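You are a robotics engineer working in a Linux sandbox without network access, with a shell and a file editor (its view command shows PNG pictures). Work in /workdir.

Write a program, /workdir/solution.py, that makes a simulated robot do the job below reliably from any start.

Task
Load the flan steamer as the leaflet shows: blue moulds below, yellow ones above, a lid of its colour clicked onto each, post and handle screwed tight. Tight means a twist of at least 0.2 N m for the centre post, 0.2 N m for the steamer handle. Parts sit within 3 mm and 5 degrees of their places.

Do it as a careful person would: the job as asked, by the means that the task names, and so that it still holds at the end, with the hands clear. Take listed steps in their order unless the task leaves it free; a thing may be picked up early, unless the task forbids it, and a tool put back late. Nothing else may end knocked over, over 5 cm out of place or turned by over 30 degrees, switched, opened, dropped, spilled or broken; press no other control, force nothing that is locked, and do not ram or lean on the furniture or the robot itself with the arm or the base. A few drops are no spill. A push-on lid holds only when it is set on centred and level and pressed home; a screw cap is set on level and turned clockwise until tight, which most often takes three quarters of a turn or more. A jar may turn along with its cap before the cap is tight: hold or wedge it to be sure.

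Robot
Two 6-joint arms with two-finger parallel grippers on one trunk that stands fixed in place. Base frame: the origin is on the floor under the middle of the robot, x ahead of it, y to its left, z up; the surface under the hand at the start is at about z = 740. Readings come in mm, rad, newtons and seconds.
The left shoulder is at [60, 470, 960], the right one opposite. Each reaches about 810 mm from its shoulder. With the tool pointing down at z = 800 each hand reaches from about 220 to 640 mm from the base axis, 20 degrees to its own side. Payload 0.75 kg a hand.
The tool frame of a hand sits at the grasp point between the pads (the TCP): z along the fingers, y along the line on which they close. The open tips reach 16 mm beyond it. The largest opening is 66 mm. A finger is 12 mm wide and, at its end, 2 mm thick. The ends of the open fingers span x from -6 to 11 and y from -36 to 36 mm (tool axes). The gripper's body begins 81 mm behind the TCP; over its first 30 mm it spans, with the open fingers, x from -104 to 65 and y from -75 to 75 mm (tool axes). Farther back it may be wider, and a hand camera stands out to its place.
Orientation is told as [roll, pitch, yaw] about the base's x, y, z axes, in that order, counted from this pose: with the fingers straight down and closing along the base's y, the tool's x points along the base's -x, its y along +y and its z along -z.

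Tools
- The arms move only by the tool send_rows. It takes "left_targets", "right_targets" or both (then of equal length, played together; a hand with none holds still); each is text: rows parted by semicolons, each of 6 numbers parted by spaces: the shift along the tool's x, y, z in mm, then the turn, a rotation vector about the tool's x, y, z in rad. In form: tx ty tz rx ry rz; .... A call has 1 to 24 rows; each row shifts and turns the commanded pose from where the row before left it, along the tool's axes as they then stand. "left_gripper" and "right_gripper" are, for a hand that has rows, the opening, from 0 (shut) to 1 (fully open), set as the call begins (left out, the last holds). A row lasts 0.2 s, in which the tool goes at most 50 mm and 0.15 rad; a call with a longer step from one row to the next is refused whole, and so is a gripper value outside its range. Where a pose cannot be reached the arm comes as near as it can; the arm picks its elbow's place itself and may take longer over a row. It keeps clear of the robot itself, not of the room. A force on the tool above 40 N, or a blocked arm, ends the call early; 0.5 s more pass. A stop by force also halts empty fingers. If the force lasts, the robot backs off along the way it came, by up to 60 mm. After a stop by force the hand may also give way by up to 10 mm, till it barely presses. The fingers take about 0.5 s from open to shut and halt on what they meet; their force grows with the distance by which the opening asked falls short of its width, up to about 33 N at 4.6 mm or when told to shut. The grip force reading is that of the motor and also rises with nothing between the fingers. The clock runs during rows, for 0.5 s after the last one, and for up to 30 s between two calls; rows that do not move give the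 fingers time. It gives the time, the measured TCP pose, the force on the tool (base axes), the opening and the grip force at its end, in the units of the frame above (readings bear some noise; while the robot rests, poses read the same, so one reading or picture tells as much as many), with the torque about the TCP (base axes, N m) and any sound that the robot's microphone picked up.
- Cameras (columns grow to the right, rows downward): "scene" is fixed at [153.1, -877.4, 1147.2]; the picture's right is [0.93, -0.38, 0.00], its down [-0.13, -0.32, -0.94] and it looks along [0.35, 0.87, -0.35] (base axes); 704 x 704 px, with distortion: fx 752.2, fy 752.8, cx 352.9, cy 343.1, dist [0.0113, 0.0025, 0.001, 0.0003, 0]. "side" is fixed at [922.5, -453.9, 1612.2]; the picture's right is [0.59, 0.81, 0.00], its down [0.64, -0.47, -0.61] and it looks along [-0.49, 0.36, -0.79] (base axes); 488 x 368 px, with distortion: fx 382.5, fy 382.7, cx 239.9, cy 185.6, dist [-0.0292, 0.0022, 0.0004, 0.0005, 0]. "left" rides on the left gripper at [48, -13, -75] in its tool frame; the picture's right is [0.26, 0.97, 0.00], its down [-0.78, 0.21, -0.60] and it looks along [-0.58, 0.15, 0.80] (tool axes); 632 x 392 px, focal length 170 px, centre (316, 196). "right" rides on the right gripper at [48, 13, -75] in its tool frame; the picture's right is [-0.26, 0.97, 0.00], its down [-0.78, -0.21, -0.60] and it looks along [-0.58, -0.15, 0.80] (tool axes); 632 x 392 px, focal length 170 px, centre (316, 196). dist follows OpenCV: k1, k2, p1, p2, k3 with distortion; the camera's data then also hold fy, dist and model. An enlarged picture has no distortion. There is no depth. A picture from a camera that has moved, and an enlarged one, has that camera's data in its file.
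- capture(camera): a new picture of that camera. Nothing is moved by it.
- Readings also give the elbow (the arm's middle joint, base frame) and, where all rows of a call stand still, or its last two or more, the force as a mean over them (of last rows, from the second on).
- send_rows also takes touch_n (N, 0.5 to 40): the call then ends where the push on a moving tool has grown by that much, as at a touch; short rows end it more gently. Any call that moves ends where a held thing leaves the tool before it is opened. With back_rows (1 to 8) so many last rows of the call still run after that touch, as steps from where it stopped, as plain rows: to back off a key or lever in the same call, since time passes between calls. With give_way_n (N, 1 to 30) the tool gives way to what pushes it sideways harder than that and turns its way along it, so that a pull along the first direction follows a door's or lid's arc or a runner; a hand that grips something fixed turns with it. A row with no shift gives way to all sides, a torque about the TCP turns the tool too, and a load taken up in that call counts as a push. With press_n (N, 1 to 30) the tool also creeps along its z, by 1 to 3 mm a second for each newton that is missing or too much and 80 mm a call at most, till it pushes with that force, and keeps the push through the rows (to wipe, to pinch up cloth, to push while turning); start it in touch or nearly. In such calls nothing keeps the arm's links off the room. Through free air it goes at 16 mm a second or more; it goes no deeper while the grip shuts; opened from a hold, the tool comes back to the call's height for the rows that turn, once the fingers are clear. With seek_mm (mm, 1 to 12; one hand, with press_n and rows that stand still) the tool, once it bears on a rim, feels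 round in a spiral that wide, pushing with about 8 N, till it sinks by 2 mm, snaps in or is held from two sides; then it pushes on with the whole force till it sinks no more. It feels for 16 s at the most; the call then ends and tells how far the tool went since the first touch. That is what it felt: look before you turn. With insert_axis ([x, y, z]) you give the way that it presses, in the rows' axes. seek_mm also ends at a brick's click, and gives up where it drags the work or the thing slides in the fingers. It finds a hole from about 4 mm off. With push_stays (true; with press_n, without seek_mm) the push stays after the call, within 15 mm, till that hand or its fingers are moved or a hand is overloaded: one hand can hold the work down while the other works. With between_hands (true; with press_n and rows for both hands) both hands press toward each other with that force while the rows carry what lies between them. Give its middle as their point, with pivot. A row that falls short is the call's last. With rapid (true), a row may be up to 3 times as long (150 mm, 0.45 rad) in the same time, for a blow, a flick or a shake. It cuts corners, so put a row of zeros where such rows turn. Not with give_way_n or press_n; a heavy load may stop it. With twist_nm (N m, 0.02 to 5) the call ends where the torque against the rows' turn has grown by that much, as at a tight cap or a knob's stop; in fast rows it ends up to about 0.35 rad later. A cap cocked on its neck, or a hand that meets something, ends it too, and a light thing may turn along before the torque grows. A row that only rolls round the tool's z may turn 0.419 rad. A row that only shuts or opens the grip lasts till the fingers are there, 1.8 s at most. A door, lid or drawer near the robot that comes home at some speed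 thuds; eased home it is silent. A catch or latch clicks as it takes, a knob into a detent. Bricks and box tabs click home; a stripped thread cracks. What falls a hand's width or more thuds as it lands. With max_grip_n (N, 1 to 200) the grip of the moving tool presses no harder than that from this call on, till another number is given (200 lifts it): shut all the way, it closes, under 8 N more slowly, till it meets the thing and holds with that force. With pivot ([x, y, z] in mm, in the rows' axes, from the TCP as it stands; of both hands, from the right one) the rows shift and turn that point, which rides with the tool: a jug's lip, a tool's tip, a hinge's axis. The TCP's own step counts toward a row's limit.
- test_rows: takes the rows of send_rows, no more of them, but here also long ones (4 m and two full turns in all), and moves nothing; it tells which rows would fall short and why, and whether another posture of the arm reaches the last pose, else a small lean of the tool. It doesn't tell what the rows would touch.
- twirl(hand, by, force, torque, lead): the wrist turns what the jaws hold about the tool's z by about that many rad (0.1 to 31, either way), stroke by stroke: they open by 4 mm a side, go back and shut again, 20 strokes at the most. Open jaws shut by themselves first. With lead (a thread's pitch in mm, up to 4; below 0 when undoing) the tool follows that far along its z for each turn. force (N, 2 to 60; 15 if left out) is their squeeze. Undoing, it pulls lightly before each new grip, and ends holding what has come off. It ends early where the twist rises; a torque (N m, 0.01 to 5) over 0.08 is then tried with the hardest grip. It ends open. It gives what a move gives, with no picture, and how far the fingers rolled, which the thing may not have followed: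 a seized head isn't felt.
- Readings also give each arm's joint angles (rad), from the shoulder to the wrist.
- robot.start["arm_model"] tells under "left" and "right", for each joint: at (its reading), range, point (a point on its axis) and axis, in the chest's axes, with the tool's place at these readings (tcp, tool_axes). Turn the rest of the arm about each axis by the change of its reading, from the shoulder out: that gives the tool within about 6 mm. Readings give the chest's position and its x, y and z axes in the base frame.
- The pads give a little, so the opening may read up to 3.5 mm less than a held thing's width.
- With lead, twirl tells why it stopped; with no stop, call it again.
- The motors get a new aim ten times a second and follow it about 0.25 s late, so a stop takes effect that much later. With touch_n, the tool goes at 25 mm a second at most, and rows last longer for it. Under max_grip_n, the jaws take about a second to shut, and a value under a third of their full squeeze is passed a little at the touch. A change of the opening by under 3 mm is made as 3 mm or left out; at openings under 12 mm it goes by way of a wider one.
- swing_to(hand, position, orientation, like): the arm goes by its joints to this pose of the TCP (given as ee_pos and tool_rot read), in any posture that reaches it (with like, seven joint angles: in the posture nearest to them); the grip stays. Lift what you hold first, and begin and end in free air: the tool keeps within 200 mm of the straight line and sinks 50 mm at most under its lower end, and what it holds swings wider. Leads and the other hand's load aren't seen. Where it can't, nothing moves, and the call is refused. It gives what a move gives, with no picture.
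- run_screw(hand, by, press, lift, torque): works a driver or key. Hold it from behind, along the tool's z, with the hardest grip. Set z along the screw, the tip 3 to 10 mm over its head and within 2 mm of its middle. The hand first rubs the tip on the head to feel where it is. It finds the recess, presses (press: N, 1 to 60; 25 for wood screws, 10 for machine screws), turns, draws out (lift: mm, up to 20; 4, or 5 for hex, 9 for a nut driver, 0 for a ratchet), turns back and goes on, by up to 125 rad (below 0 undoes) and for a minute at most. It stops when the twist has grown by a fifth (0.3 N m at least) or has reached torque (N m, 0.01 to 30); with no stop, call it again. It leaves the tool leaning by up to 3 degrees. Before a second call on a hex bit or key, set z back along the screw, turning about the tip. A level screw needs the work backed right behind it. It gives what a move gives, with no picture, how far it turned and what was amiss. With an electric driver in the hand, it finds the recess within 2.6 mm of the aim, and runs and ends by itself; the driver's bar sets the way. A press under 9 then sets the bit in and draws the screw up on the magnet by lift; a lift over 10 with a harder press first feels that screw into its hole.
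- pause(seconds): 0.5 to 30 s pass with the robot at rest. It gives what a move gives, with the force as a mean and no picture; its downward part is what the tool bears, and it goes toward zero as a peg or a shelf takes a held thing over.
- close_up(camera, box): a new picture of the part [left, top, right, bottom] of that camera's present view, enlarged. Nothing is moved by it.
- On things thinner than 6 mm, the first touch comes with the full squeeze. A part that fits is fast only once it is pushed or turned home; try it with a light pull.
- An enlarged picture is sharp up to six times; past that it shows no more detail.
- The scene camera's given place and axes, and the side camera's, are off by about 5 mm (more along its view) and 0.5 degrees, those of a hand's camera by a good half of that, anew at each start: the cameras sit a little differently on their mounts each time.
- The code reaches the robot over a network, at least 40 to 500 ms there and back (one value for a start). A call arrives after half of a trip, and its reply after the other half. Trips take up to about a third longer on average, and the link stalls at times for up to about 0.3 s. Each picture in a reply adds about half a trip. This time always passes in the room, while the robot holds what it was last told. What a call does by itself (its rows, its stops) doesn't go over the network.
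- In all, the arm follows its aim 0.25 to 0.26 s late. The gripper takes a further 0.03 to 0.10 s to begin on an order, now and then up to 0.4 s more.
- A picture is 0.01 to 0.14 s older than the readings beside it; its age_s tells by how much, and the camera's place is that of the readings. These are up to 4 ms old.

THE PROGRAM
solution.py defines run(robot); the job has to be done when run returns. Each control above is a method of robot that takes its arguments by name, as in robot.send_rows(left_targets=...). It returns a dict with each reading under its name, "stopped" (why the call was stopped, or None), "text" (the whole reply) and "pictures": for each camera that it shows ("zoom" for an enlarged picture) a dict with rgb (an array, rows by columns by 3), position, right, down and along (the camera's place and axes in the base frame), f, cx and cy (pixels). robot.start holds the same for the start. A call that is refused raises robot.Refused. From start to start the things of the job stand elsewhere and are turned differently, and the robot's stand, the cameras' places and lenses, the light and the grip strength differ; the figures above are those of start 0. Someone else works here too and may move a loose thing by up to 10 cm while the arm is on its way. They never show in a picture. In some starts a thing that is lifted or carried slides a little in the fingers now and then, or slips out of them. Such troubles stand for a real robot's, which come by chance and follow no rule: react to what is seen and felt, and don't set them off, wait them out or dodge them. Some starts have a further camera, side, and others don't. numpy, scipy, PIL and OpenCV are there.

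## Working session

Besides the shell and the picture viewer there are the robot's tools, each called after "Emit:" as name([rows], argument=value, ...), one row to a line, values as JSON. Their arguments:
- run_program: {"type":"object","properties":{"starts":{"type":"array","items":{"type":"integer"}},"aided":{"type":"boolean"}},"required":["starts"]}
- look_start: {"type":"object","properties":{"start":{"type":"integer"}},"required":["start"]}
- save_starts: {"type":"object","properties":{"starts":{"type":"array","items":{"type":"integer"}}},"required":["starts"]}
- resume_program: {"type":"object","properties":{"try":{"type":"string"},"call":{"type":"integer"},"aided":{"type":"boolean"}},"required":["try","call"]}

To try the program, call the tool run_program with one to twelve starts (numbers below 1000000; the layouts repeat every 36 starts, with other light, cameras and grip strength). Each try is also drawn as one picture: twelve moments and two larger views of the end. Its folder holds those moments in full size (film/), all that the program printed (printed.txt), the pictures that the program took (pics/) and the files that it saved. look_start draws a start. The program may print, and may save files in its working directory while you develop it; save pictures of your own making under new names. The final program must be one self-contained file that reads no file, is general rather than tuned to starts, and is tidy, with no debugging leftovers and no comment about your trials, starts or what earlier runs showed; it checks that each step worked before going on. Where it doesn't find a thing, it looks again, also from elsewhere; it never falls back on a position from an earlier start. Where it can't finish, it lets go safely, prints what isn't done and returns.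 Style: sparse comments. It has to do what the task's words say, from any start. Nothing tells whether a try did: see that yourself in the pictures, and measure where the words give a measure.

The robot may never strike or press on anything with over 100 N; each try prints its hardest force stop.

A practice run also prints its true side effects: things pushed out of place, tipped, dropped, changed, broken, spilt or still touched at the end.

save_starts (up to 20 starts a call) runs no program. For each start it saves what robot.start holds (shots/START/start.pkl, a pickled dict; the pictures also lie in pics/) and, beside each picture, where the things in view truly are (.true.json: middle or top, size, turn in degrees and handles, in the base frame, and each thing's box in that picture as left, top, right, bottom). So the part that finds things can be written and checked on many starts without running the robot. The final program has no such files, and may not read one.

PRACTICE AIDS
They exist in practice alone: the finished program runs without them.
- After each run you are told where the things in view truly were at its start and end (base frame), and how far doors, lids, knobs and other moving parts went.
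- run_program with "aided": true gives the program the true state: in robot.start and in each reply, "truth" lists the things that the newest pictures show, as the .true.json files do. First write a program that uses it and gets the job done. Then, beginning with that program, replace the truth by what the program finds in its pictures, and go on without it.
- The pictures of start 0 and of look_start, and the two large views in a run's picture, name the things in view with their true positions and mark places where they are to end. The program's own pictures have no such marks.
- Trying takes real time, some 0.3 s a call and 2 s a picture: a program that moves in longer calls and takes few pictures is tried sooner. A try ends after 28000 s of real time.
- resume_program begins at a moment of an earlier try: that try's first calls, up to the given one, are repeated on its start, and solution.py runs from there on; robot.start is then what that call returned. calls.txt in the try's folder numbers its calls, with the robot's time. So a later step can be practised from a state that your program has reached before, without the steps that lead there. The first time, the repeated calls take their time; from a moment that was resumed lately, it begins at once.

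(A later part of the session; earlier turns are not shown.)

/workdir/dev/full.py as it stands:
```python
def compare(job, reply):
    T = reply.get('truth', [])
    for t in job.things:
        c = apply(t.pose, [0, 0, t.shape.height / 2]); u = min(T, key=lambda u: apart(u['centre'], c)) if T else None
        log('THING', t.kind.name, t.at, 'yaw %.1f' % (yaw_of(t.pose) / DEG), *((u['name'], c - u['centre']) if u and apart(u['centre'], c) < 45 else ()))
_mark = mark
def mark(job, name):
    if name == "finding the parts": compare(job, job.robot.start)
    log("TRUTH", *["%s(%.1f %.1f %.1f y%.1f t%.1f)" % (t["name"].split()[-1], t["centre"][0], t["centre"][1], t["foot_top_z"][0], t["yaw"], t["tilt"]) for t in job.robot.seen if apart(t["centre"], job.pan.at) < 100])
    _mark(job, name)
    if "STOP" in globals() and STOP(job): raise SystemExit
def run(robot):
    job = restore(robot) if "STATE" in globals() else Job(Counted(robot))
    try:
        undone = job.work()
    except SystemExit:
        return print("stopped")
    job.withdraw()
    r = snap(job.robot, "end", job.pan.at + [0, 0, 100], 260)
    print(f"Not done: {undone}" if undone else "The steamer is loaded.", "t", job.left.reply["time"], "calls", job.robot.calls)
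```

```bash
cd /workdir/dev; ls; wc -l p1_vision.py p2_arm.py p3_task.py p4_job.py full.py hooks.py; cat p2_arm.py
```

```text
an3.py
an3b.pkl
an3b.py
an4.py
b1.py
b2.py
base0.py
build.py
bundle.py
d_.py
dbg.py
dry.py
e1.py
e2.py
e3.py
e4.py
e5.py
ed.py
f1.py
f2.py
full.py
geo1.py
geo2.py
geo3.py
geo4.py
geo5.py
geo5b.py
hb.py
hooks.py
kin.py
layouts.py
mont.py
old_p3.py
p1_vision.py
p2_arm.py
p3_task.py
p3_v1.py
p4_job.py
plot.py
rackposes.pkl
s1.py
t1.py
t2.py
t3.py
t4.py
t5.py
t6.py
x1.py
x2.py
x3.py
x4.py
x5.py
x6.py
x7.py
xlib.py
  406 p1_vision.py
  291 p2_arm.py
  391 p3_task.py
  506 p4_job.py
   20 full.py
  115 hooks.py
 1729 total


# ---------------------------------------------------------------- the arms

TIP = np.array([3.5, 0.0, 16.0])
FULL_WIDTH, WRIST, REACH = 66.0, 200.0, 592.0
JOINTS = [0, 1, 3, 4, 5, 6]
STIFFNESS = np.array([43, 250, 227, 10, 37, 10]) * 1e3
DOWN = np.diag([-1.0, 1.0, -1.0])


class Trouble(Exception):
    """A step went wrong and has to be taken again."""


def tool_axes(azimuth, tilt):
    """Fingers down, then tilted outward about the line on which they close."""
    return rot([0, 0, azimuth]) @ rot([0, -tilt, 0]) @ DOWN


def azimuth_of(hand):
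    return np.arctan2(-hand[0, 1], hand[1, 1])


def finger(side, width, heights=(0, 45, 62)):
    return TIP + [(x, side * (width / 2 + y), -h) for h in heights for x in (-4.8 - 0.34 * h, 4.8 + 0.21 * h)
                  for y in (0.09 * h, 2.4 + 0.4 * h)]


def blinds(width):
    """The parts of the hand that its camera sees, as convex clouds."""
    root = ((17, -32), (24, -38), (28, -47), (28, -70), (-26, -70), (-22, -45))
    return [*(finger(side, width) for side in (1, -1)), block((-32, -76, -68), (20, 76, -68), 200),
            *(np.array([(x, side * (width / 2 + y), z) for x, z in root for y in (8, 27)]) for side in (1, -1))]


def block(low, high, step=16):
    axes = [np.linspace(a, b, int(np.ceil((b - a) / step)) + 1) for a, b in zip(low, high)]
    return np.array(np.meshgrid(*axes)).reshape(3, -1).T


HAND_BODY = np.r_[block((-32, -76, -102), (28, 76, -68)), block((28, -25, -92), (65, 25, -62)),
                  block((-110, -25, -138), (-32, 25, -88), 26), block((-33, -36, -230), (33, 36, -102), 33)]


def hand_cloud(width):
    heights = np.arange(0, 80, 8)
    return np.r_[HAND_BODY, finger(1, width, heights), finger(-1, width, heights)]


def blend(A, B, part):
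    return nudged(A, part * difference(B, A))


class Arm:
    """One arm. `hand` is its true pose, from the joint readings and their offsets as learnt from pictures."""

    def __init__(self, robot, name):
        self.robot, self.name, self.side = robot, name, 1 if name == "left" else -1
        start, model = robot.start, robot.start["arm_model"][name]
        chest = frame(start["chest position"], orthonormal(np.transpose(start["chest axes"])))
        self.home, self.limits = np.array(model["at"])[JOINTS], np.array(model["range"])[JOINTS]
        self.points = apply(chest, model["point"])[JOINTS]
        self.axes = np.array(model["axis"])[JOINTS] @ chest[:3, :3].T
        self.axes /= np.linalg.norm(self.axes, axis=1)[:, None]
        self.tool = chest @ frame(model["tcp"], orthonormal(np.transpose(model["tool_axes"])))
        self.shoulder = self.points[1]
        self.offsets, self.variance = np.zeros(6), np.diag(np.array([5, 12, 12, 50, 50, 40]) ** 2 * 1e-6)
        self.extra_lag = np.zeros((2, 6))
        self.load, self.snapped = None, False
        self.take(start)
        self.aim = self.q.copy()
        s = self.side
        self.mount = frame((48.1, -12.85 * s, -75), orthonormal(
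            [[0.2562 * s, -0.7758, -0.5767], [0.9666, 0.2057 * s, 0.1527 * s], [0, -0.5966, 0.8025]]))

    def take(self, reply):
        self.reply = reply
        self.q = np.array(reply[self.name + "_joint angles"])[JOINTS]
        self.width = reply[self.name + "_width"]
        self.snapped |= any(sound in str(reply.get("heard")) for sound in ("snap", "click"))
        record(self, reply)  #D
        return reply

    @property
    def hand(self):
        return self.fk(self.q + self.offsets)

    def chain(self, q):
        T, axes, points = np.eye(4), [], []
        for axis, point, angle in zip(self.axes, self.points, q - self.home):
            axes.append(T[:3, :3] @ axis)
            points.append(apply(T, point))
            R = rot(axis * angle)
            T = T @ frame(point - R @ point, R)
        return T @ self.tool, np.array(axes), np.array(points)

    def fk(self, q):
        return self.chain(q)[0]

    def jacobian(self, q, point):
        _, axes, points = self.chain(q)
        return np.r_[np.cross(axes, point - points).T, axes.T]

    def ik(self, goal, q):
        """Joint readings at which the hand truly has this pose, or None."""
        q = q + self.offsets
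        for _ in range(30):
            pose = self.fk(q)
            step = np.linalg.lstsq(self.jacobian(q, pose[:3, 3]), difference(goal, pose), rcond=None)[0]
            q = q + step / max(1, np.abs(step).max() / 0.3)
            if np.abs(step).max() < 1e-4:
                return q - self.offsets
        return None

    def allows(self, q, margin):
        """Whether the joints keep this share of their margins from the limits and from a stretched wrist."""
        room = np.ptp(self.limits, axis=1) / 2 - margin * np.array([0.14, 0.025, 0.14, 0.14, 0.14, 0.14])
        return q is not None and q[4] > 0.1 + 0.12 * margin and (np.abs(q - self.limits.mean(1)) < room).all()

    def stretch(self, goal):
        return np.linalg.norm(goal[:3, 3] - WRIST * goal[:3, 2] - self.shoulder)

    def reaches(self, goal, most=REACH):
        if self.stretch(goal) > most:
            return False
        bearing = self.bearing(goal[:3, 3] - WRIST * goal[:3, 2])
        guess = np.array([-self.side * bearing, 0.5, 1.3, 0, 1.2, self.side * wrap(azimuth_of(goal) - bearing)])
        return self.allows(self.ik(goal, guess), 1)

    def forearm(self, hand):
        """Points under the forearm, taken as level."""
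        wrist = hand[:3, 3] - WRIST * hand[:3, 2]
        return np.array([wrist - polar(back, self.bearing(wrist), 45) for back in range(0, 200, 30)])

    def shift(self, by):
        self.points, self.shoulder, self.tool = self.points + by, self.shoulder + by, frame(by) @ self.tool

    def bearing(self, point):
        return np.arctan2(point[1] - self.shoulder[1], point[0] - self.shoulder[0])

    def calibrate(self, fit, height):
        """Learns the joints' offsets from a thing known to stand level at this height; gives the change of pose."""
        before, pose = self.hand, fit.pose
        H = self.jacobian(self.q + self.offsets, pose[:3, 3])[2:5]
        noise = np.linalg.inv(fit.information + fit.prior)[2:5, 2:5] * 4 + np.diag([2.0, 0.006, 0.006]) ** 2
        error = np.array([height - pose[2, 3], pose[1, 2], -pose[0, 2]])
        gain = self.variance @ H.T @ np.linalg.inv(H @ self.variance @ H.T + noise)
        self.offsets = self.offsets + gain @ error
        self.variance = (np.eye(6) - gain @ H) @ self.variance + np.diag([0, 0.3, 0.3, 0.6, 0.6, 0.3]) ** 2 * 1e-6
        return self.hand @ inv(before)

    def find_mount(self, picture):
        """Corrects the camera's place on the hand by the outlines of the fingertips; tells if they were seen."""
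        view, lines = View(picture, self.mount), []
        for side in (1, -1):
            corner = finger(side, self.width, (0, 34))
            for a, b, n in ((7, 3, 30), (2, 0, 12), (0, 4, 30)):
                along = np.linspace(0.1, 0.9, n)[:, None] * (corner[b] - corner[a])
                lines.append(np.c_[corner[a] + along, np.tile(side * (corner[a] - corner[b]), (n, 1))])
        points, tangents = np.hsplit(np.concatenate(lines), 2)
        normals = (view.project(points + 1e-3 * tangents) - view.project(points))[:, ::-1] * [1, -1]
        normals /= np.linalg.norm(normals, axis=1)[:, None]
        shifts, scale = block([-14] * 3, [14] * 3, 1.4), view.scale(TIP)
        uv = view.project((points[::3] + shifts[:, None]).reshape(-1, 3)).reshape(len(shifts), -1, 2)
        outside, inside = (cv2.remap(view.look[..., 2], (uv + s * scale * normals[::3]).astype(np.float32), None,
                                     cv2.INTER_LINEAR, borderMode=cv2.BORDER_REPLICATE) for s in (1.4, -1.4))
        eye, prior = self.mount[:3, 3], np.diag(1 / np.array([6, 6, 6, 0.008, 0.008, 0.008]) ** 2)
        change = np.r_[shifts[np.minimum(outside - inside, 0.6).sum(1).argmax()], 0, 0, 0]
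        for reach in (2.5, 1.5, 1, 1, 1):
            reach, moved = int(np.ceil(reach * scale)), apply(nudged(frame(eye), change), points - eye)
            offsets = view.match(view.project(moved), normals, np.tile(UP, (len(points), 1)), reach)
            weight = np.nan_to_num(2 / (1 + (2 * offsets / reach) ** 2) ** 2)
            J = view.jacobian(moved, normals, eye + change[:3])
            change += np.linalg.solve(J.T * weight @ J + prior, J.T @ np.nan_to_num(weight * offsets) - prior @ change)
        seen = np.mean(np.abs(offsets) < 0.4 * scale) > 0.65
        log("mount", self.name, change * [1, 1, 1, 57, 57, 57], np.mean(np.abs(offsets) < 0.4 * scale))  #D
        if seen:
            self.mount = frame(eye) @ inv(nudged(frame(eye), change)) @ self.mount
        return seen

    def view(self, points=None):
        """A picture of the hand's camera, enlarged to show the given points."""
        camera, zoom = self.hand @ self.mount, 1
        lens = self.robot.start["pictures"][self.name]
        size = np.array(lens["rgb"].shape[1::-1])
        if points is not None:
            local = apply(inv(camera), points)
            uv = np.clip(local[:, :2] / np.maximum(local[:, 2:], 3) * lens["f"] + [lens["cx"], lens["cy"]], 0, size)
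            zoom = min((size / (np.ptp(uv, axis=0) + 10)).min(), 5.5)
        if zoom > 1.2:
            half = size / zoom / 2
            middle = np.clip((uv.min(0) + uv.max(0)) / 2, half, size - half)
            box = [int(round(v)) for v in (*(middle - half), *(middle + half))]
            picture = self.robot.close_up(camera=self.name, box=box)["pictures"]["zoom"]
        else:
            picture = self.robot.capture(camera=self.name)["pictures"][self.name]
        return View(picture, camera, [apply(self.hand, cloud) for cloud in blinds(self.width)])

    def lag(self, q, rising):
        """How far each joint's command lies from the joint, as friction and weight hold it back."""
        lever = apart(self.chain(q)[2][4], self.shoulder)
        up, down = [4.5, -0.016 * lever, -2, 2.5, 3, 5], [-4.5, -0.07 * lever, -19, -2.5, -3, -5]
        return np.where(rising, up, down) * 1e-3 + np.where(rising, self.extra_lag[1], self.extra_lag[0])

    def sync(self):
        """Sets the commanded pose outright, which rows then count from."""
        self.aim = self.q + (self.lag(self.q, True) + self.lag(self.q, False)) / 2
        pose = self.fk(self.aim)
        R = pose[:3, :3] @ DOWN
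        angles = [np.arctan2(R[2, 1], R[2, 2]), -np.arcsin(R[2, 0]), np.arctan2(R[1, 0], R[0, 0])]
        self.take(self.robot.swing_to(hand=self.name, position=pose[:3, 3].tolist(),
                                      orientation=[float(a) for a in angles], like=np.insert(self.q, 2, 0).tolist()))

    def send(self, rows, width=None, **options):
        if width is not None:
            options[self.name + "_gripper"] = float(np.clip(width / FULL_WIDTH, 0, 1))
        options[self.name + "_targets"] = "; ".join(" ".join(f"{v:.5f}" for v in row) for row in rows)
        reply = self.take(self.robot.send_rows(**options))
        if reply["stopped"]:
            self.aim = self.q.copy()
        if self.load and self.width < 0.6 * self.load.kind.width:
            raise Trouble(f"the {self.load.kind.name} slipped out of the fingers")
        if reply["stopped"] and "torque" not in str(reply["stopped"]):
            raise Trouble(f"the {self.name} hand was stopped: {reply['stopped']}")
        return reply

    def grip(self, width, rows=1, **options):
        return self.send(np.zeros((rows, 6)), width, **options)

    def path(self, goals, pace):
        """Joint readings along straight lines through the goals, one for each row, or None."""
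        path, pose = [self.q], self.hand
        for goal in goals:
            step = difference(goal, pose)
            n = int(np.ceil(max(np.linalg.norm(step[:3]) / pace, np.linalg.norm(step[3:]) / 0.14, 1)))
            for k in range(n):
                path.append(self.ik(blend(pose, goal, (k + 1) / n), path[-1]))
                if not self.allows(path[-1], 0.1):
                    return None
            pose = goal
        return path[1:]

    def move(self, *goals, pace=40.0, focus=TIP, width=None, free=True, rest=1, **options):
        """Moves through the goals, placing the point `focus` of the hand as exactly as the joints allow."""
        path = self.path(goals, pace)
        if path is None:
            raise Trouble(f"the {self.name} hand can't reach {goals[-1][:3, 3].round()}")
        # The wrist's joints stick and slip, so small turns are left out and the others make up for them.
        idle = np.abs(np.array(path) - self.q).max(0) < [0, 0, 0, 0.01, 0.01, 0.015]
        for q in path:
            J = self.jacobian(q + self.offsets, apply(self.fk(q + self.offsets), focus))[:3]
            q[:3] += np.linalg.solve(J[:, :3], J @ (idle * (q - self.q)))
            q[idle] = self.q[idle]
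        at, first, rows, rising, moved = self.q.copy(), self.q, [], np.zeros(6, bool), np.zeros(6)
        for q in path:
            going = np.abs(q - at) > 0.0009
            moved = np.where(going & (rising != (q > at)), 0, moved) + going * np.abs(q - at)
            rising, at = np.where(going, q > at, rising), np.where(going, q, at)
            aim = np.where(going, q + self.lag(q, rising), self.aim)
            rows += self.rows(self.fk(self.aim), self.fk(aim))
            self.aim = aim
        rows += [np.zeros(6)] * rest
        for k in range(0, len(rows), 24):
            if self.send(rows[k:k + 24], width, **options)["stopped"]:
                return
        if free:
            miss = np.clip(at - self.q, -0.012, 0.012) * np.where(moved > 0.012, 0.35, 0.1 * (moved > 0))
            self.extra_lag += miss * np.where([~rising, rising], 1, 0.25)
        log("  move", self.name[0], len(rows), apply(self.hand, focus) - apply(goals[-1], focus), "dq", ((self.q - at) * 1e3).round(), "by", ((at - first) * 1e3).round(), "F", self.reply[self.name + "_wrist_force"], level=2)  #D

    def roll(self, angle, width=None, **options):
        """Turns the last joint alone; clockwise from above for a hand that points down."""
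        n = int(abs(angle) / 0.41) + 1
        self.aim = self.aim - [0, 0, 0, 0, 0, self.side * angle]
        self.send([[0, 0, 0, 0, 0, angle / n]] * n + [np.zeros(6)], width, **options)

    def push(self, force, focus=TIP, rows=3):
        """Bears on what the point `focus` of the hand touches with this force, by the joints' own springiness."""
        torque = force @ self.jacobian(self.q + self.offsets, apply(self.hand, focus))[:3]
        rising, falling = self.lag(self.q, True), self.lag(self.q, False)
        share = 0.5 + 0.5 * np.tanh(torque / STIFFNESS / 0.02)
        aim = self.q + share * rising + (1 - share) * falling + torque / STIFFNESS
        rows, self.aim = self.rows(self.fk(self.aim), self.fk(aim), rows), aim
        return self.send(rows)

    @staticmethod
    def rows(A, B, least=1):
        step = difference(B, A)
        n = max(int(max(np.linalg.norm(step[:3]) / 49.5, np.linalg.norm(step[3:]) / 0.148)) + 1, least)
        return [(step.reshape(2, 3) @ blend(A, B, k / n)[:3, :3]).ravel() / n for k in range(n)]
```

```bash
cd /workdir/dev; cat p4_job.py
```

```text
# ---------------------------------------------------------------- the job

TILTS = np.array([15, 10, 20, 5, 25, 0, 30, 35, 40, 45, 50, 55, -15, -25, -35, -45]) * DEG
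TURNS = np.arange(72) * 5 * DEG
COSTS = (1.15, 2.0, 4.0, 12.0)
NUDGES = [np.zeros(3), *(polar(r, a) for r, n in ((1.8, 6), (3.6, 10)) for a in np.arange(n) * 2 * np.pi / n)]
STOREYS = (("blue", POST_KIND), ("yellow", HANDLE_KIND))
FULL_KIND = Kind("full steamer", Shape((AXIS, (86, 0, "steel", 86, 158, "steel", 63, 174, "steel", 0, 174))), 0)
TIGHT = 0.36


def grasp_of(kind, tilt, turn=0.0):
    """The hand's pose in the frame of the thing that it pinches."""
    R = tool_axes(turn, tilt)
    return frame(kind.pinch * UP - R @ kind.pad, R)


def about(point, angle):
    return upright(point, angle) @ frame(-point)


class Seat:
    """A place for a thing: on a part of the steamer or, with no base, on the table."""

    def __init__(self, kind, base, at):
        self.kind, self.base, self.at = kind, base, np.array(at, float)

    def pose(self, turn=0.0):
        pose = (self.base.pose if self.base else np.eye(4)) @ upright(self.at, turn)
        on_stud = self.kind in (RACK_KIND, *SCREWS)
        return upright(pose[:3, 3], yaw_of(pose)) if on_stud else pose

    def root(self):
        """The rack or pan by which the seat is found."""
        thing = self.base
        while thing.kind not in (RACK_KIND, PAN_KIND):
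            thing = thing.base
        return thing

    def takes(self, pose, across=2.6, up=2.6, lean=5 * DEG):
        off = inv(self.pose()) @ pose
        return apart(off[:3, 3], (0, 0)) < across and abs(off[2, 3]) < up and lean_of(off) < lean


class Job(Bench):
    handle_ready = False

    # ---- planning

    def fits(self, arm, hand, thing, pose, base, margin):
        """Whether the open hand can come down to this pose, where it holds the thing, and rise again."""
        if arm.stretch(hand) > REACH:
            return False
        kind, there = thing.kind, Thing(thing.kind, pose)
        others = self.around(hand[:3, 3], thing, within=420)
        fingers = apply(hand, hand_cloud(kind.gape)[len(HAND_BODY):])
        body = np.r_[apply(hand, HAND_BODY), arm.forearm(hand)]
        in_room = (body @ [1, 0, -0.4] + 0.4 * TABLE < max(pose[0, 3] + 20, 650)).all()  # the leaflet leans back
        return (in_room and body[:, 1].max() < max(pose[1, 3] + 90, 700)
                and headroom(body, pillars([*others, there]), margin) > margin / 2
                and headroom(fingers, pillars(t for t in others if t is not base), margin / 3) > 0.5
                and arm.reaches(hand) and arm.reaches(raised(hand, thing.shape.height - kind.pinch + 48), REACH + 5))

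    def posture(self, arm, thing, pose, grasp, base=None):
        """The cost and the angle of the easiest turn of the grasp about the thing's axis."""
        hands = np.array([pose @ upright((0, 0, 0), turn) @ grasp for turn in TURNS])
        easy = tool_axes(arm.bearing(pose[:3, 3]), 15 * DEG)
        costs = np.arccos(np.clip(((hands[:, :3, :3] * easy).sum((1, 2)) - 1) / 2, -1, 1)) + 3 * np.abs(hands[:, 2, 1])
        order = [k for k in np.argsort(costs) if abs(hands[k, 2, 1]) < 0.22 and hands[k, 2, 2] < -0.5]
        for margin, extra in ((14, 0), (6, 1.0)):
            for k in order:
                if self.fits(arm, hands[k], thing, pose, base, margin):
                    return costs[k] + extra + max(arm.stretch(hands[k]) - 550, 0) / 150, TURNS[k]
        return np.inf, None

    def plan(self, thing, seats, most):
        """The best (arm, grasp, seat) that takes the thing straight to one of the seats below this cost, or None."""
        best = most, None
        for arm in self.arms:
            for tilt in TILTS:
                if abs(tilt - TILTS[0]) >= best[0]:
                    continue
                cost, turn = self.posture(arm, thing, thing.level(), grasp_of(thing.kind, tilt))
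                for seat in seats if cost < best[0] else ():
                    total = cost + self.posture(arm, thing, seat.pose(), grasp_of(thing.kind, tilt), seat.base)[0]
                    if total < best[0]:
                        best = total, (arm, grasp_of(thing.kind, tilt, turn), seat)
        return best[1]

    def handy(self, thing, pose):
        """Whether the arm that serves the pan can take the thing in this pose with ease, even past the full steamer."""
        self.things.append(Thing(FULL_KIND, self.pan.pose))
        easy = any(self.posture(self.nearest_arm(self.pan.at), thing, pose, grasp_of(thing.kind, tilt * DEG))[0] < 0.7
                   for tilt in (15, 25, 30))
        self.things.pop()
        return easy

    def spare_seats(self, thing):
        """Free and handy places on the table, the best first."""
        columns = pillars(t for t in self.things if t is not thing)[1:]
        spots = block((300, -200, TABLE), (600, 620, TABLE), 12)
        room = (np.linalg.norm(spots[:, None, :2] - columns[:, :2], axis=2) - columns[:, 2]).min(1) - thing.shape.radius
        costs, tried = np.linalg.norm(spots[:, :2] - thing.at[:2], axis=1) + 15 * np.maximum(55 - room, 0), []
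        for k in np.argsort(costs):
            if room[k] > 14 and all(apart(spots[k], spot) > 35 for spot in tried):
                tried.append(spots[k])
                if self.handy(thing, upright(spots[k])):
                    yield Seat(thing.kind, None, spots[k])

    # ---- moving a thing

    def take_hold(self, arm, thing, grasp, look):
        kind = thing.kind
        clear = thing.cloud()[:, 2].max() - apply(thing.pose @ grasp, TIP)[2] + 8
        self.travel(arm, raised(thing.level() @ grasp, clear + 30), kind.gape)
        look(30)
        for _ in range(3):
            arm.move(raised(thing.pose @ grasp, clear), pace=20)
            look(6)
            if apart(apply(arm.hand, TIP), apply(thing.pose @ grasp, TIP)) < 2.5:
                break
        arm.move(thing.pose @ grasp, pace=20)

    def close(self, arm, thing):
        arm.grip(0, 2)
        log("gripped", thing.kind.name, arm.width, arm.reply[arm.name + "_gripper_force"])  #D
        if abs(arm.width - thing.kind.width) > 5:
            raise Trouble(f"the fingers missed the {thing.kind.name}")

    def pick(self, arm, thing, grasp, learn=True):
        self.take_hold(arm, thing, grasp, lambda search: self.sight(arm, thing, search, learn))
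        self.close(arm, thing)
        held = inv(arm.hand) @ thing.pose
        thing.held, arm.load = frame((0, -apply(held, thing.kind.pinch * UP)[1], 0)) @ held, thing
        arm.move(raised(arm.hand, 25), pace=15)
        self.sight_load(arm, arm.view(thing.cloud(8, arm.hand @ thing.held)))

    def bring(self, arm, seat):
        """Takes the load to just above the seat; gives the function that tells the hand's pose for a height."""
        thing = arm.load
        turn = self.posture(arm, thing, seat.pose(), inv(thing.held), seat.base)[1]
        if turn is None:
            raise Trouble(f"the {thing.kind.name} can't be set down as it is held")
        goal = lambda height: raised(seat.pose(turn), height) @ inv(thing.held)
        self.travel(arm, goal(18 + thing.kind.engage * bool(seat.base)), focus=thing.held[:3, 3])
        return goal

    def look_at_seat(self, arm, seat, search):
        thing, root = arm.load, seat.root()
        view = arm.view(np.r_[root.cloud(search), thing.cloud(5, arm.hand @ thing.held)])
        self.sight_load(arm, view)
        if thing.kind is not RACK_KIND:
            self.sight_family(arm, view, root, search)
            if thing.kind in LID_KINDS.values():
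                self.sight_seated(view, seat.base)
        elif search > 10:  # a rack hides its seat, so only a clear change counts
            fit = self.fit_family(view, root, search)
            if fit.good(0.6, 60) and apart(fit.pose[:3, 3], root.at) > 6:
                self.carry_along(root, fit.pose)
        log("   off", difference(thing.pose, seat.pose())[:5] * [1, 1, 1, 57, 57])  #D

    def sight_seated(self, view, mould):
        """A mould has some play in its ring."""
        fit = self.fit(view, mould, mould.pose, spread=(1.5, 0.4, 0.004, 0.01), search=3)
        show("seated", fit)  #D
        if fit.good(0.6, 40):
            log("   play", fit.pose[:3, 3] - mould.at)  #D
            mould.pose = frame((fit.pose[:3, 3] - mould.at) * [1, 1, 0]) @ mould.pose

    def insert(self, arm, seat):
        thing, engage = arm.load, arm.load.kind.engage
        goal = self.bring(arm, seat)
        self.look_at_seat(arm, seat, 30)
        for _ in range(4):
            arm.move(goal(engage + 4), pace=12, focus=thing.held[:3, 3])
            self.look_at_seat(arm, seat, 3)
            if seat.takes(thing.pose, 0.9, engage + 8, 2 * DEG):
                break
        for k, nudge in enumerate(NUDGES if thing.kind is RACK_KIND else NUDGES[:7]):
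            if k:
                arm.move(raised(arm.hand, 3), frame(nudge) @ goal(engage + 3), pace=8, focus=thing.held[:3, 3])
            arm.move(frame(nudge) @ goal(max(engage - 8, -2)), pace=6, focus=thing.held[:3, 3], free=False)
            height = (arm.hand @ thing.held)[2, 3] - seat.pose()[2, 3]
            log("   down", k, height, arm.reply[arm.name + "_wrist_force"])  #D
            if height < engage - 2.8:
                break
        else:
            raise Trouble(f"the {thing.kind.name} doesn't go into its place")
        if engage > 8:
            arm.move(frame(nudge) @ goal(-2), pace=8, focus=thing.held[:3, 3], free=False)
        self.look_at_seat(arm, seat, 3)
        if not seat.takes(thing.pose, 5, 3.2, 6 * DEG):
            raise Trouble(f"the {thing.kind.name} didn't come down into its place")

    def let_go(self, arm, thing):
        arm.load = None
        arm.grip(thing.kind.gape, 2)
        arm.move(raised(arm.hand, thing.shape.height - thing.kind.pinch + 40), pace=15)

    def set_aside(self, arm, seats):
        thing = arm.load
        for seat in seats:
            if self.posture(arm, thing, seat.pose(), inv(thing.held))[1] is not None:
                goal = self.bring(arm, seat)
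                self.sight_load(arm, arm.view(thing.cloud(8, arm.hand @ thing.held)))
                self.touch_down(arm, goal)
                thing.pose, thing.floor = arm.hand @ thing.held, TABLE
                return self.let_go(arm, thing)
        self.touch_down(arm, lambda height, hand=arm.hand: raised(hand, height - headroom(
            thing.cloud(0, hand @ thing.held), pillars(t for t in self.things if t is not thing), 0)))
        thing.pose = arm.hand @ thing.held
        self.forget(thing)
        self.let_go(arm, thing)

    @staticmethod
    def touch_down(arm, goal):
        """Lowers the load in steps until the hand stays behind."""
        for height in (7, 1, -4, -9, -14):
            arm.move(goal(height), pace=10, focus=arm.load.held[:3, 3], free=height > 5)
            log("   touch", height, arm.hand[2, 3] - goal(0)[2, 3], arm.reply[arm.name + "_wrist_force"])  #D
            if height < 5 and arm.hand[2, 3] - goal(height)[2, 3] > 2.8:
                break

    def relay(self, thing, most):
        """Stands a thing where it can be taken better; tells whether there was a way to, below this cost."""
        for seat in self.spare_seats(thing):
            plan = self.plan(thing, [seat], most)
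            if plan:
                arm, grasp, _ = plan
                log("RELAY", thing.kind.name, thing.at, arm.name, seat.at)  #D
                self.tune(arm)
                self.pick(arm, thing, grasp)
                self.set_aside(arm, chain([seat], self.spare_seats(thing)))
                return True
        return False

    def bring_forward(self, handle):
        """The handle's stand may lie where the full steamer bars the way to it."""
        if not self.handy(handle, handle.level()):
            any(self.relay(handle, most) for most in COSTS)
        self.handle_ready = True

    # ---- the steps

    def mount(self, seats):
        """Puts one more loose thing into one of the seats."""
        kind = seats[0].kind
        for thing in self.loose(kind):
            for seat in seats:
                if seat.takes(thing.pose, 3.5, 3.5) and kind not in LID_KINDS.values():
                    return self.adopt(thing, seat)
        shoulder = self.nearest_arm(self.pan.at).shoulder
        thing = max(self.loose(kind), key=lambda t: apart(t.at, shoulder) + 1e4 * (t.floor is None))
        for most in COSTS:
            plan = lean_of(thing.level()) < 30 * DEG and self.plan(thing, seats, most)
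            if plan:
                break
            if (thing.floor is None or not self.handy(thing, thing.level())) and self.relay(thing, most):
                return
        else:
            self.forget(thing)
            raise Trouble(f"the {kind.name} can't be taken where it lies")
        arm, grasp, seat = plan
        log("MOUNT", kind.name, thing.at, arm.name, "tilt", np.arcsin(-grasp[2, 0]) / DEG, seat.at)  #D
        self.tune(arm)
        if kind is RACK_KIND:
            self.look_at_stud(arm, thing, grasp, seat)
        self.pick(arm, thing, grasp, learn=kind is not RACK_KIND)
        self.insert(arm, seat)
        if kind in LID_KINDS.values():
            self.press(arm, seat)
        thing.pose = arm.hand @ thing.held
        self.let_go(arm, thing)
        self.check(arm, thing, seat)

    def look_at_stud(self, arm, rack, grasp, seat):
        """Looks with the empty hand from where it will hold the rack, which then hides the stud."""
        turn, root = self.posture(arm, rack, seat.pose(), grasp, seat.base)[1], seat.root()
        for height, search in ((STUD + 50, 30), (STUD + 10, 4)):
            self.travel(arm, raised(seat.pose(turn) @ grasp, height), FULL_WIDTH)
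            self.sight_family(arm, arm.view(root.cloud(search + 5)), root, search, learn=True)

    def press(self, arm, seat):
        """Presses the held lid until it clicks, and undoes any turn that this gave the rack."""
        lid, rack = arm.load, seat.root()
        arm.snapped, before = False, arm.hand
        for force in (8, 15, 21, 26, 30, 33):
            if not arm.snapped:
                arm.push(-force * UP, lid.kind.pad)
                log("   press", force, arm.hand[:3, 3] - before[:3, 3], arm.reply[arm.name + "_wrist_force"], arm.snapped)  #D
        arm.push(-2 * UP, lid.kind.pad)
        if not arm.snapped:
            raise Trouble(f"the {lid.kind.name} didn't click")
        for k in range(3):
            view = arm.view(np.r_[rack.cloud(5), lid.cloud(5)])
            self.sight_load(arm, view)
            self.sight_family(arm, view, rack, 4)
            log("   skew", self.skew(arm, rack) / DEG, lean_of(rack.pose) / DEG)  #D
            if abs(self.skew(arm, rack)) < 2 * DEG or k == 2:
                break
            arm.move(about(rack.at, -1.3 * self.skew(arm, rack)) @ arm.hand, pace=5, free=False)

    def skew(self, arm, rack):
        return wrap(yaw_of(rack.pose) - self.headings[arm], 120 * DEG)

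    def check(self, arm, thing, seat):
        """Looks whether the thing that was let go sits in its seat."""
        view, rack = arm.view(np.r_[seat.root().cloud(5), thing.cloud(5)]), thing.kind is RACK_KIND
        if not rack:
            self.sight_family(arm, view, seat.root(), 4)
        guess = seat.pose(yaw_of(thing.pose) - yaw_of(seat.pose()))
        spread = (2, 1.5, 0.008, 0.03) if thing.kind in SCREWS else (3, 3, 0.03, 0.03)
        fit = self.fit(view, thing, guess, spread=spread, search=4, search_yaw=0.1 * rack)
        show("check " + thing.kind.name, fit)  #D
        log("   placed", difference(fit.pose, guess) * [1, 1, 1, 57, 57, 57])  #D
        if not (fit.good(0.4 if thing.kind in SCREWS else 0.55) and seat.takes(fit.pose, 4 + 2 * rack, 4, 6 * DEG)):
            self.forget(thing)
            raise Trouble(f"the {thing.kind.name} doesn't sit in its place")
        thing.pose = fit.pose
        self.adopt(thing, seat)

    @staticmethod
    def adopt(thing, seat):
        thing.pose = seat.pose(yaw_of(thing.pose) - yaw_of(seat.pose()))
        thing.base, thing.floor = seat.base, None
        if thing.kind is RACK_KIND:
            thing.floor = TABLE + BOSS + (HUB + POST_HEAD) * (seat.base.kind is POST_KIND)

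    def stroke(self, thing, least):
        """An arm and a tilt with which the thing can be turned about its axis, and half the angle of a stroke."""
        pose = upright(thing.at)
        for half in [h for h in (2.75, 1.4, 1.0, 0.7, 0.5, 0.3) if h >= least or h == 0.3]:
            for tilt in np.array([0] if half > 2 else [5, 10, 15, 20, 25, 30, 35]) * DEG:
                for arm in sorted(self.arms, key=lambda arm: apart(arm.shoulder, thing.at)):
                    hands = [pose @ grasp_of(thing.kind, tilt, arm.bearing(thing.at) + part * half)
                             for part in (1, -1, 0.5, -0.5, 0)]
                    if all(self.fits(arm, hand, thing, pose, thing.base, 6) for hand in hands):
                        return arm, tilt, half
        raise Trouble(f"no hand can turn the {thing.kind.name}")

    def swing(self, arm, axis, angle, width=None, **options):
        """Turns the hand about an upright axis, anticlockwise."""
        n = int(abs(angle) / 0.135) + 1
        poses = [about(axis, angle * (k + 1) / n) @ arm.hand for k in range(n)]
        arm.move(*poses, width=width, free=width is not None, **options)

    def align(self, rack):
        """Turns the rack on its stud until it stands to the pan's ears as the leaflet shows."""
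        arm, tilt, half = self.stroke(rack, 0.5)
        self.tune(arm)
        look = lambda search: self.sight_family(arm, arm.view(rack.cloud(search + 5)), rack, search)
        angle = np.clip(-self.skew(arm, rack), -2 * half, 2 * half)
        log("ALIGN", arm.name, tilt / DEG, half, angle / DEG)  #D
        if abs(angle) > 2 * DEG:
            grasp = grasp_of(RACK_KIND, tilt, arm.bearing(rack.at) - angle / 2 - yaw_of(rack.pose))
            self.take_hold(arm, rack, grasp, look)
            self.close(arm, rack)
            for _ in range(4):
                angle = np.clip(-self.skew(arm, rack), -2 * half, 2 * half)
                if abs(angle) < 1.2 * DEG:
                    break
                before = azimuth_of(arm.hand)
                self.swing(arm, rack.at, angle)
                self.carry_along(rack, about(rack.at, azimuth_of(arm.hand) - before) @ rack.pose)
                look(4)
            self.let_go(arm, rack)
            look(4)
        log("   skew", self.skew(arm, rack) / DEG)  #D
        rack.settled = abs(self.skew(arm, rack)) < 2.5 * DEG

    def tighten(self, screw):
        """Runs the post or the handle down its thread stroke by stroke, then twists it tight in small steps."""
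        rack, kind = screw.base, screw.kind
        screw.pose = upright(apply(rack.pose, HUB * UP), yaw_of(screw.pose))
        arm, tilt, half = self.stroke(screw, 0)
        log("TIGHTEN", arm.name, tilt / DEG, half)  #D
        self.tune(arm)

        def look(search):
            self.sight_family(arm, arm.view(np.r_[rack.cloud(search), screw.cloud(5)]), rack, search)
            screw.pose = upright(screw.at, yaw_of(screw.pose))

        def turn_to(spin, width=None, **options):
            """Spin counts anticlockwise from the arm's own bearing."""
            if tilt == 0:
                return arm.roll(arm.side * arm.q[5] - spin, width, **options)
            now = wrap(azimuth_of(arm.hand) - arm.bearing(screw.at))
            poses = [upright(screw.at) @ grasp_of(kind, tilt, arm.bearing(screw.at) + s)
                     for s in np.linspace(now, spin, int(abs(spin - now) / 0.135) + 2)[1:]]
            arm.move(*poses, width=width, free=width is not None, **options)

        self.take_hold(arm, screw, grasp_of(kind, tilt, arm.bearing(screw.at) - yaw_of(screw.pose)), look)
        gape, turned = kind.width + 13, 0.0
        while turned < 45:
            turn_to(half, gape)
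            self.close(arm, screw)
            turn_to(-half, twist_nm=0.15)
            stopped, turned = arm.reply["stopped"], turned + 2 * half
            log("   stroke", turned, arm.q[5], arm.reply[arm.name + "_ft_torque"], arm.hand[:3, 3] - screw.at, stopped)  #D
            arm.grip(gape)
            if stopped:
                arm.sync()
                turn_to(min(half, 0.5), gape)
                self.close(arm, screw)
                twists = []
                while len(twists) < 10 and not screw.settled:
                    if tilt == 0:
                        arm.roll(0.045)
                    else:
                        self.swing(arm, screw.at, -0.045)
                    twists.append(arm.reply[arm.name + "_ft_torque"][2])
                    screw.settled = len(twists) > 1 and min(twists[-2:]) >= TIGHT
                log("   twists", twists)  #D
                arm.grip(gape)
                if screw.settled:
                    break
        self.let_go(arm, screw)
        if not screw.settled:
            raise Trouble(f"the {kind.name} doesn't get tight")

    def sitter(self, seat):
        return next((t for t in self.all(seat.kind) if t.base is seat.base
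                     and apart(t.at, seat.pose()[:3, 3]) < 20), None)

    def to_do(self):
        """The first step of the leaflet that is not done: its words, and the call that takes it."""
        base, height = self.pan, BOSS
        for colour, screw_kind in STOREYS:
            seats = [Seat(RACK_KIND, base, height * UP)]
            rack = self.sitter(seats[0])
            if rack and not rack.settled:
                return "turning the rack", self.align, rack
            if rack:
                seats = [Seat(MOULD_KINDS[colour], rack, ring) for ring in RINGS]
                if all(map(self.sitter, seats)):
                    seats = [Seat(LID_KINDS[colour], self.sitter(seat), LID_REST * UP) for seat in seats]
                if all(map(self.sitter, seats)):
                    seats = [Seat(screw_kind, rack, (HUB + THREAD) * UP)]
            free = [seat for seat in seats if not self.sitter(seat)]
            if free:
                return f"setting a {free[0].kind.name} in its place", self.mount, free
            base, height = self.sitter(seats[0]), POST_HEAD
            if not base.settled:
                return f"tightening the {screw_kind.name}", self.tighten, base
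            if not self.handle_ready and self.loose(HANDLE_KIND):
                return "bringing the handle within reach", self.bring_forward, self.loose(HANDLE_KIND)[0]
        return None

    def recover(self):
        """Frees the hands after a step that went wrong; a load is stood on the table."""
        for arm in self.arms:
            if arm in self.parked:
                continue
            thing = arm.load
            if thing and arm.width < 0.6 * thing.kind.width:
                thing.pose, arm.load = arm.hand @ thing.held, None
                self.forget(thing)
            arm.sync()
            if not arm.load and arm.width > 6:
                arm.grip(arm.width + 14, 2)
            if arm.hand[2, 3] < TABLE + 230:
                arm.move(raised(arm.hand, 45), pace=15)
            if arm.load:
                self.sight_load(arm, arm.view(thing.cloud(12, arm.hand @ thing.held)))
                self.set_aside(arm, self.spare_seats(thing))

    def work(self):
        """Gives None when all is done, else the step at which it gave up."""
        words, setbacks, upset, sought = "finding the parts", 0, False, []
        while setbacks < 25:
            try:
                if upset:
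                    self.recover()
                    upset = False
                if self.missing(PAN_KIND):
                    self.survey()
                for kind in KINDS:
                    if self.missing(kind) and kind not in sought:
                        self.search(kind)
                    sought = [k for k in {*sought, kind} if self.missing(k)]
                mark(self, words)  #D
                if not self.to_do():
                    return None
                words, step, subject = self.to_do()
                if step == self.mount and not self.loose(subject[0].kind):
                    return f"{words} (none was found)"
                step(subject)
            except (Trouble, self.robot.Refused) as trouble:
                print(f"While {words}: {trouble}.")
                log("TROUBLE", trouble)  #D
                setbacks, upset = setbacks + 1, True
        return words

    def withdraw(self):
        for arm in self.arms:
            if arm not in self.parked:
                self.park(arm)


def run(robot):
    job = Job(robot)
    undone = job.work()
    job.withdraw()
    print(f"Not done: {undone}, and all that follows." if undone else "The steamer is loaded.")
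```

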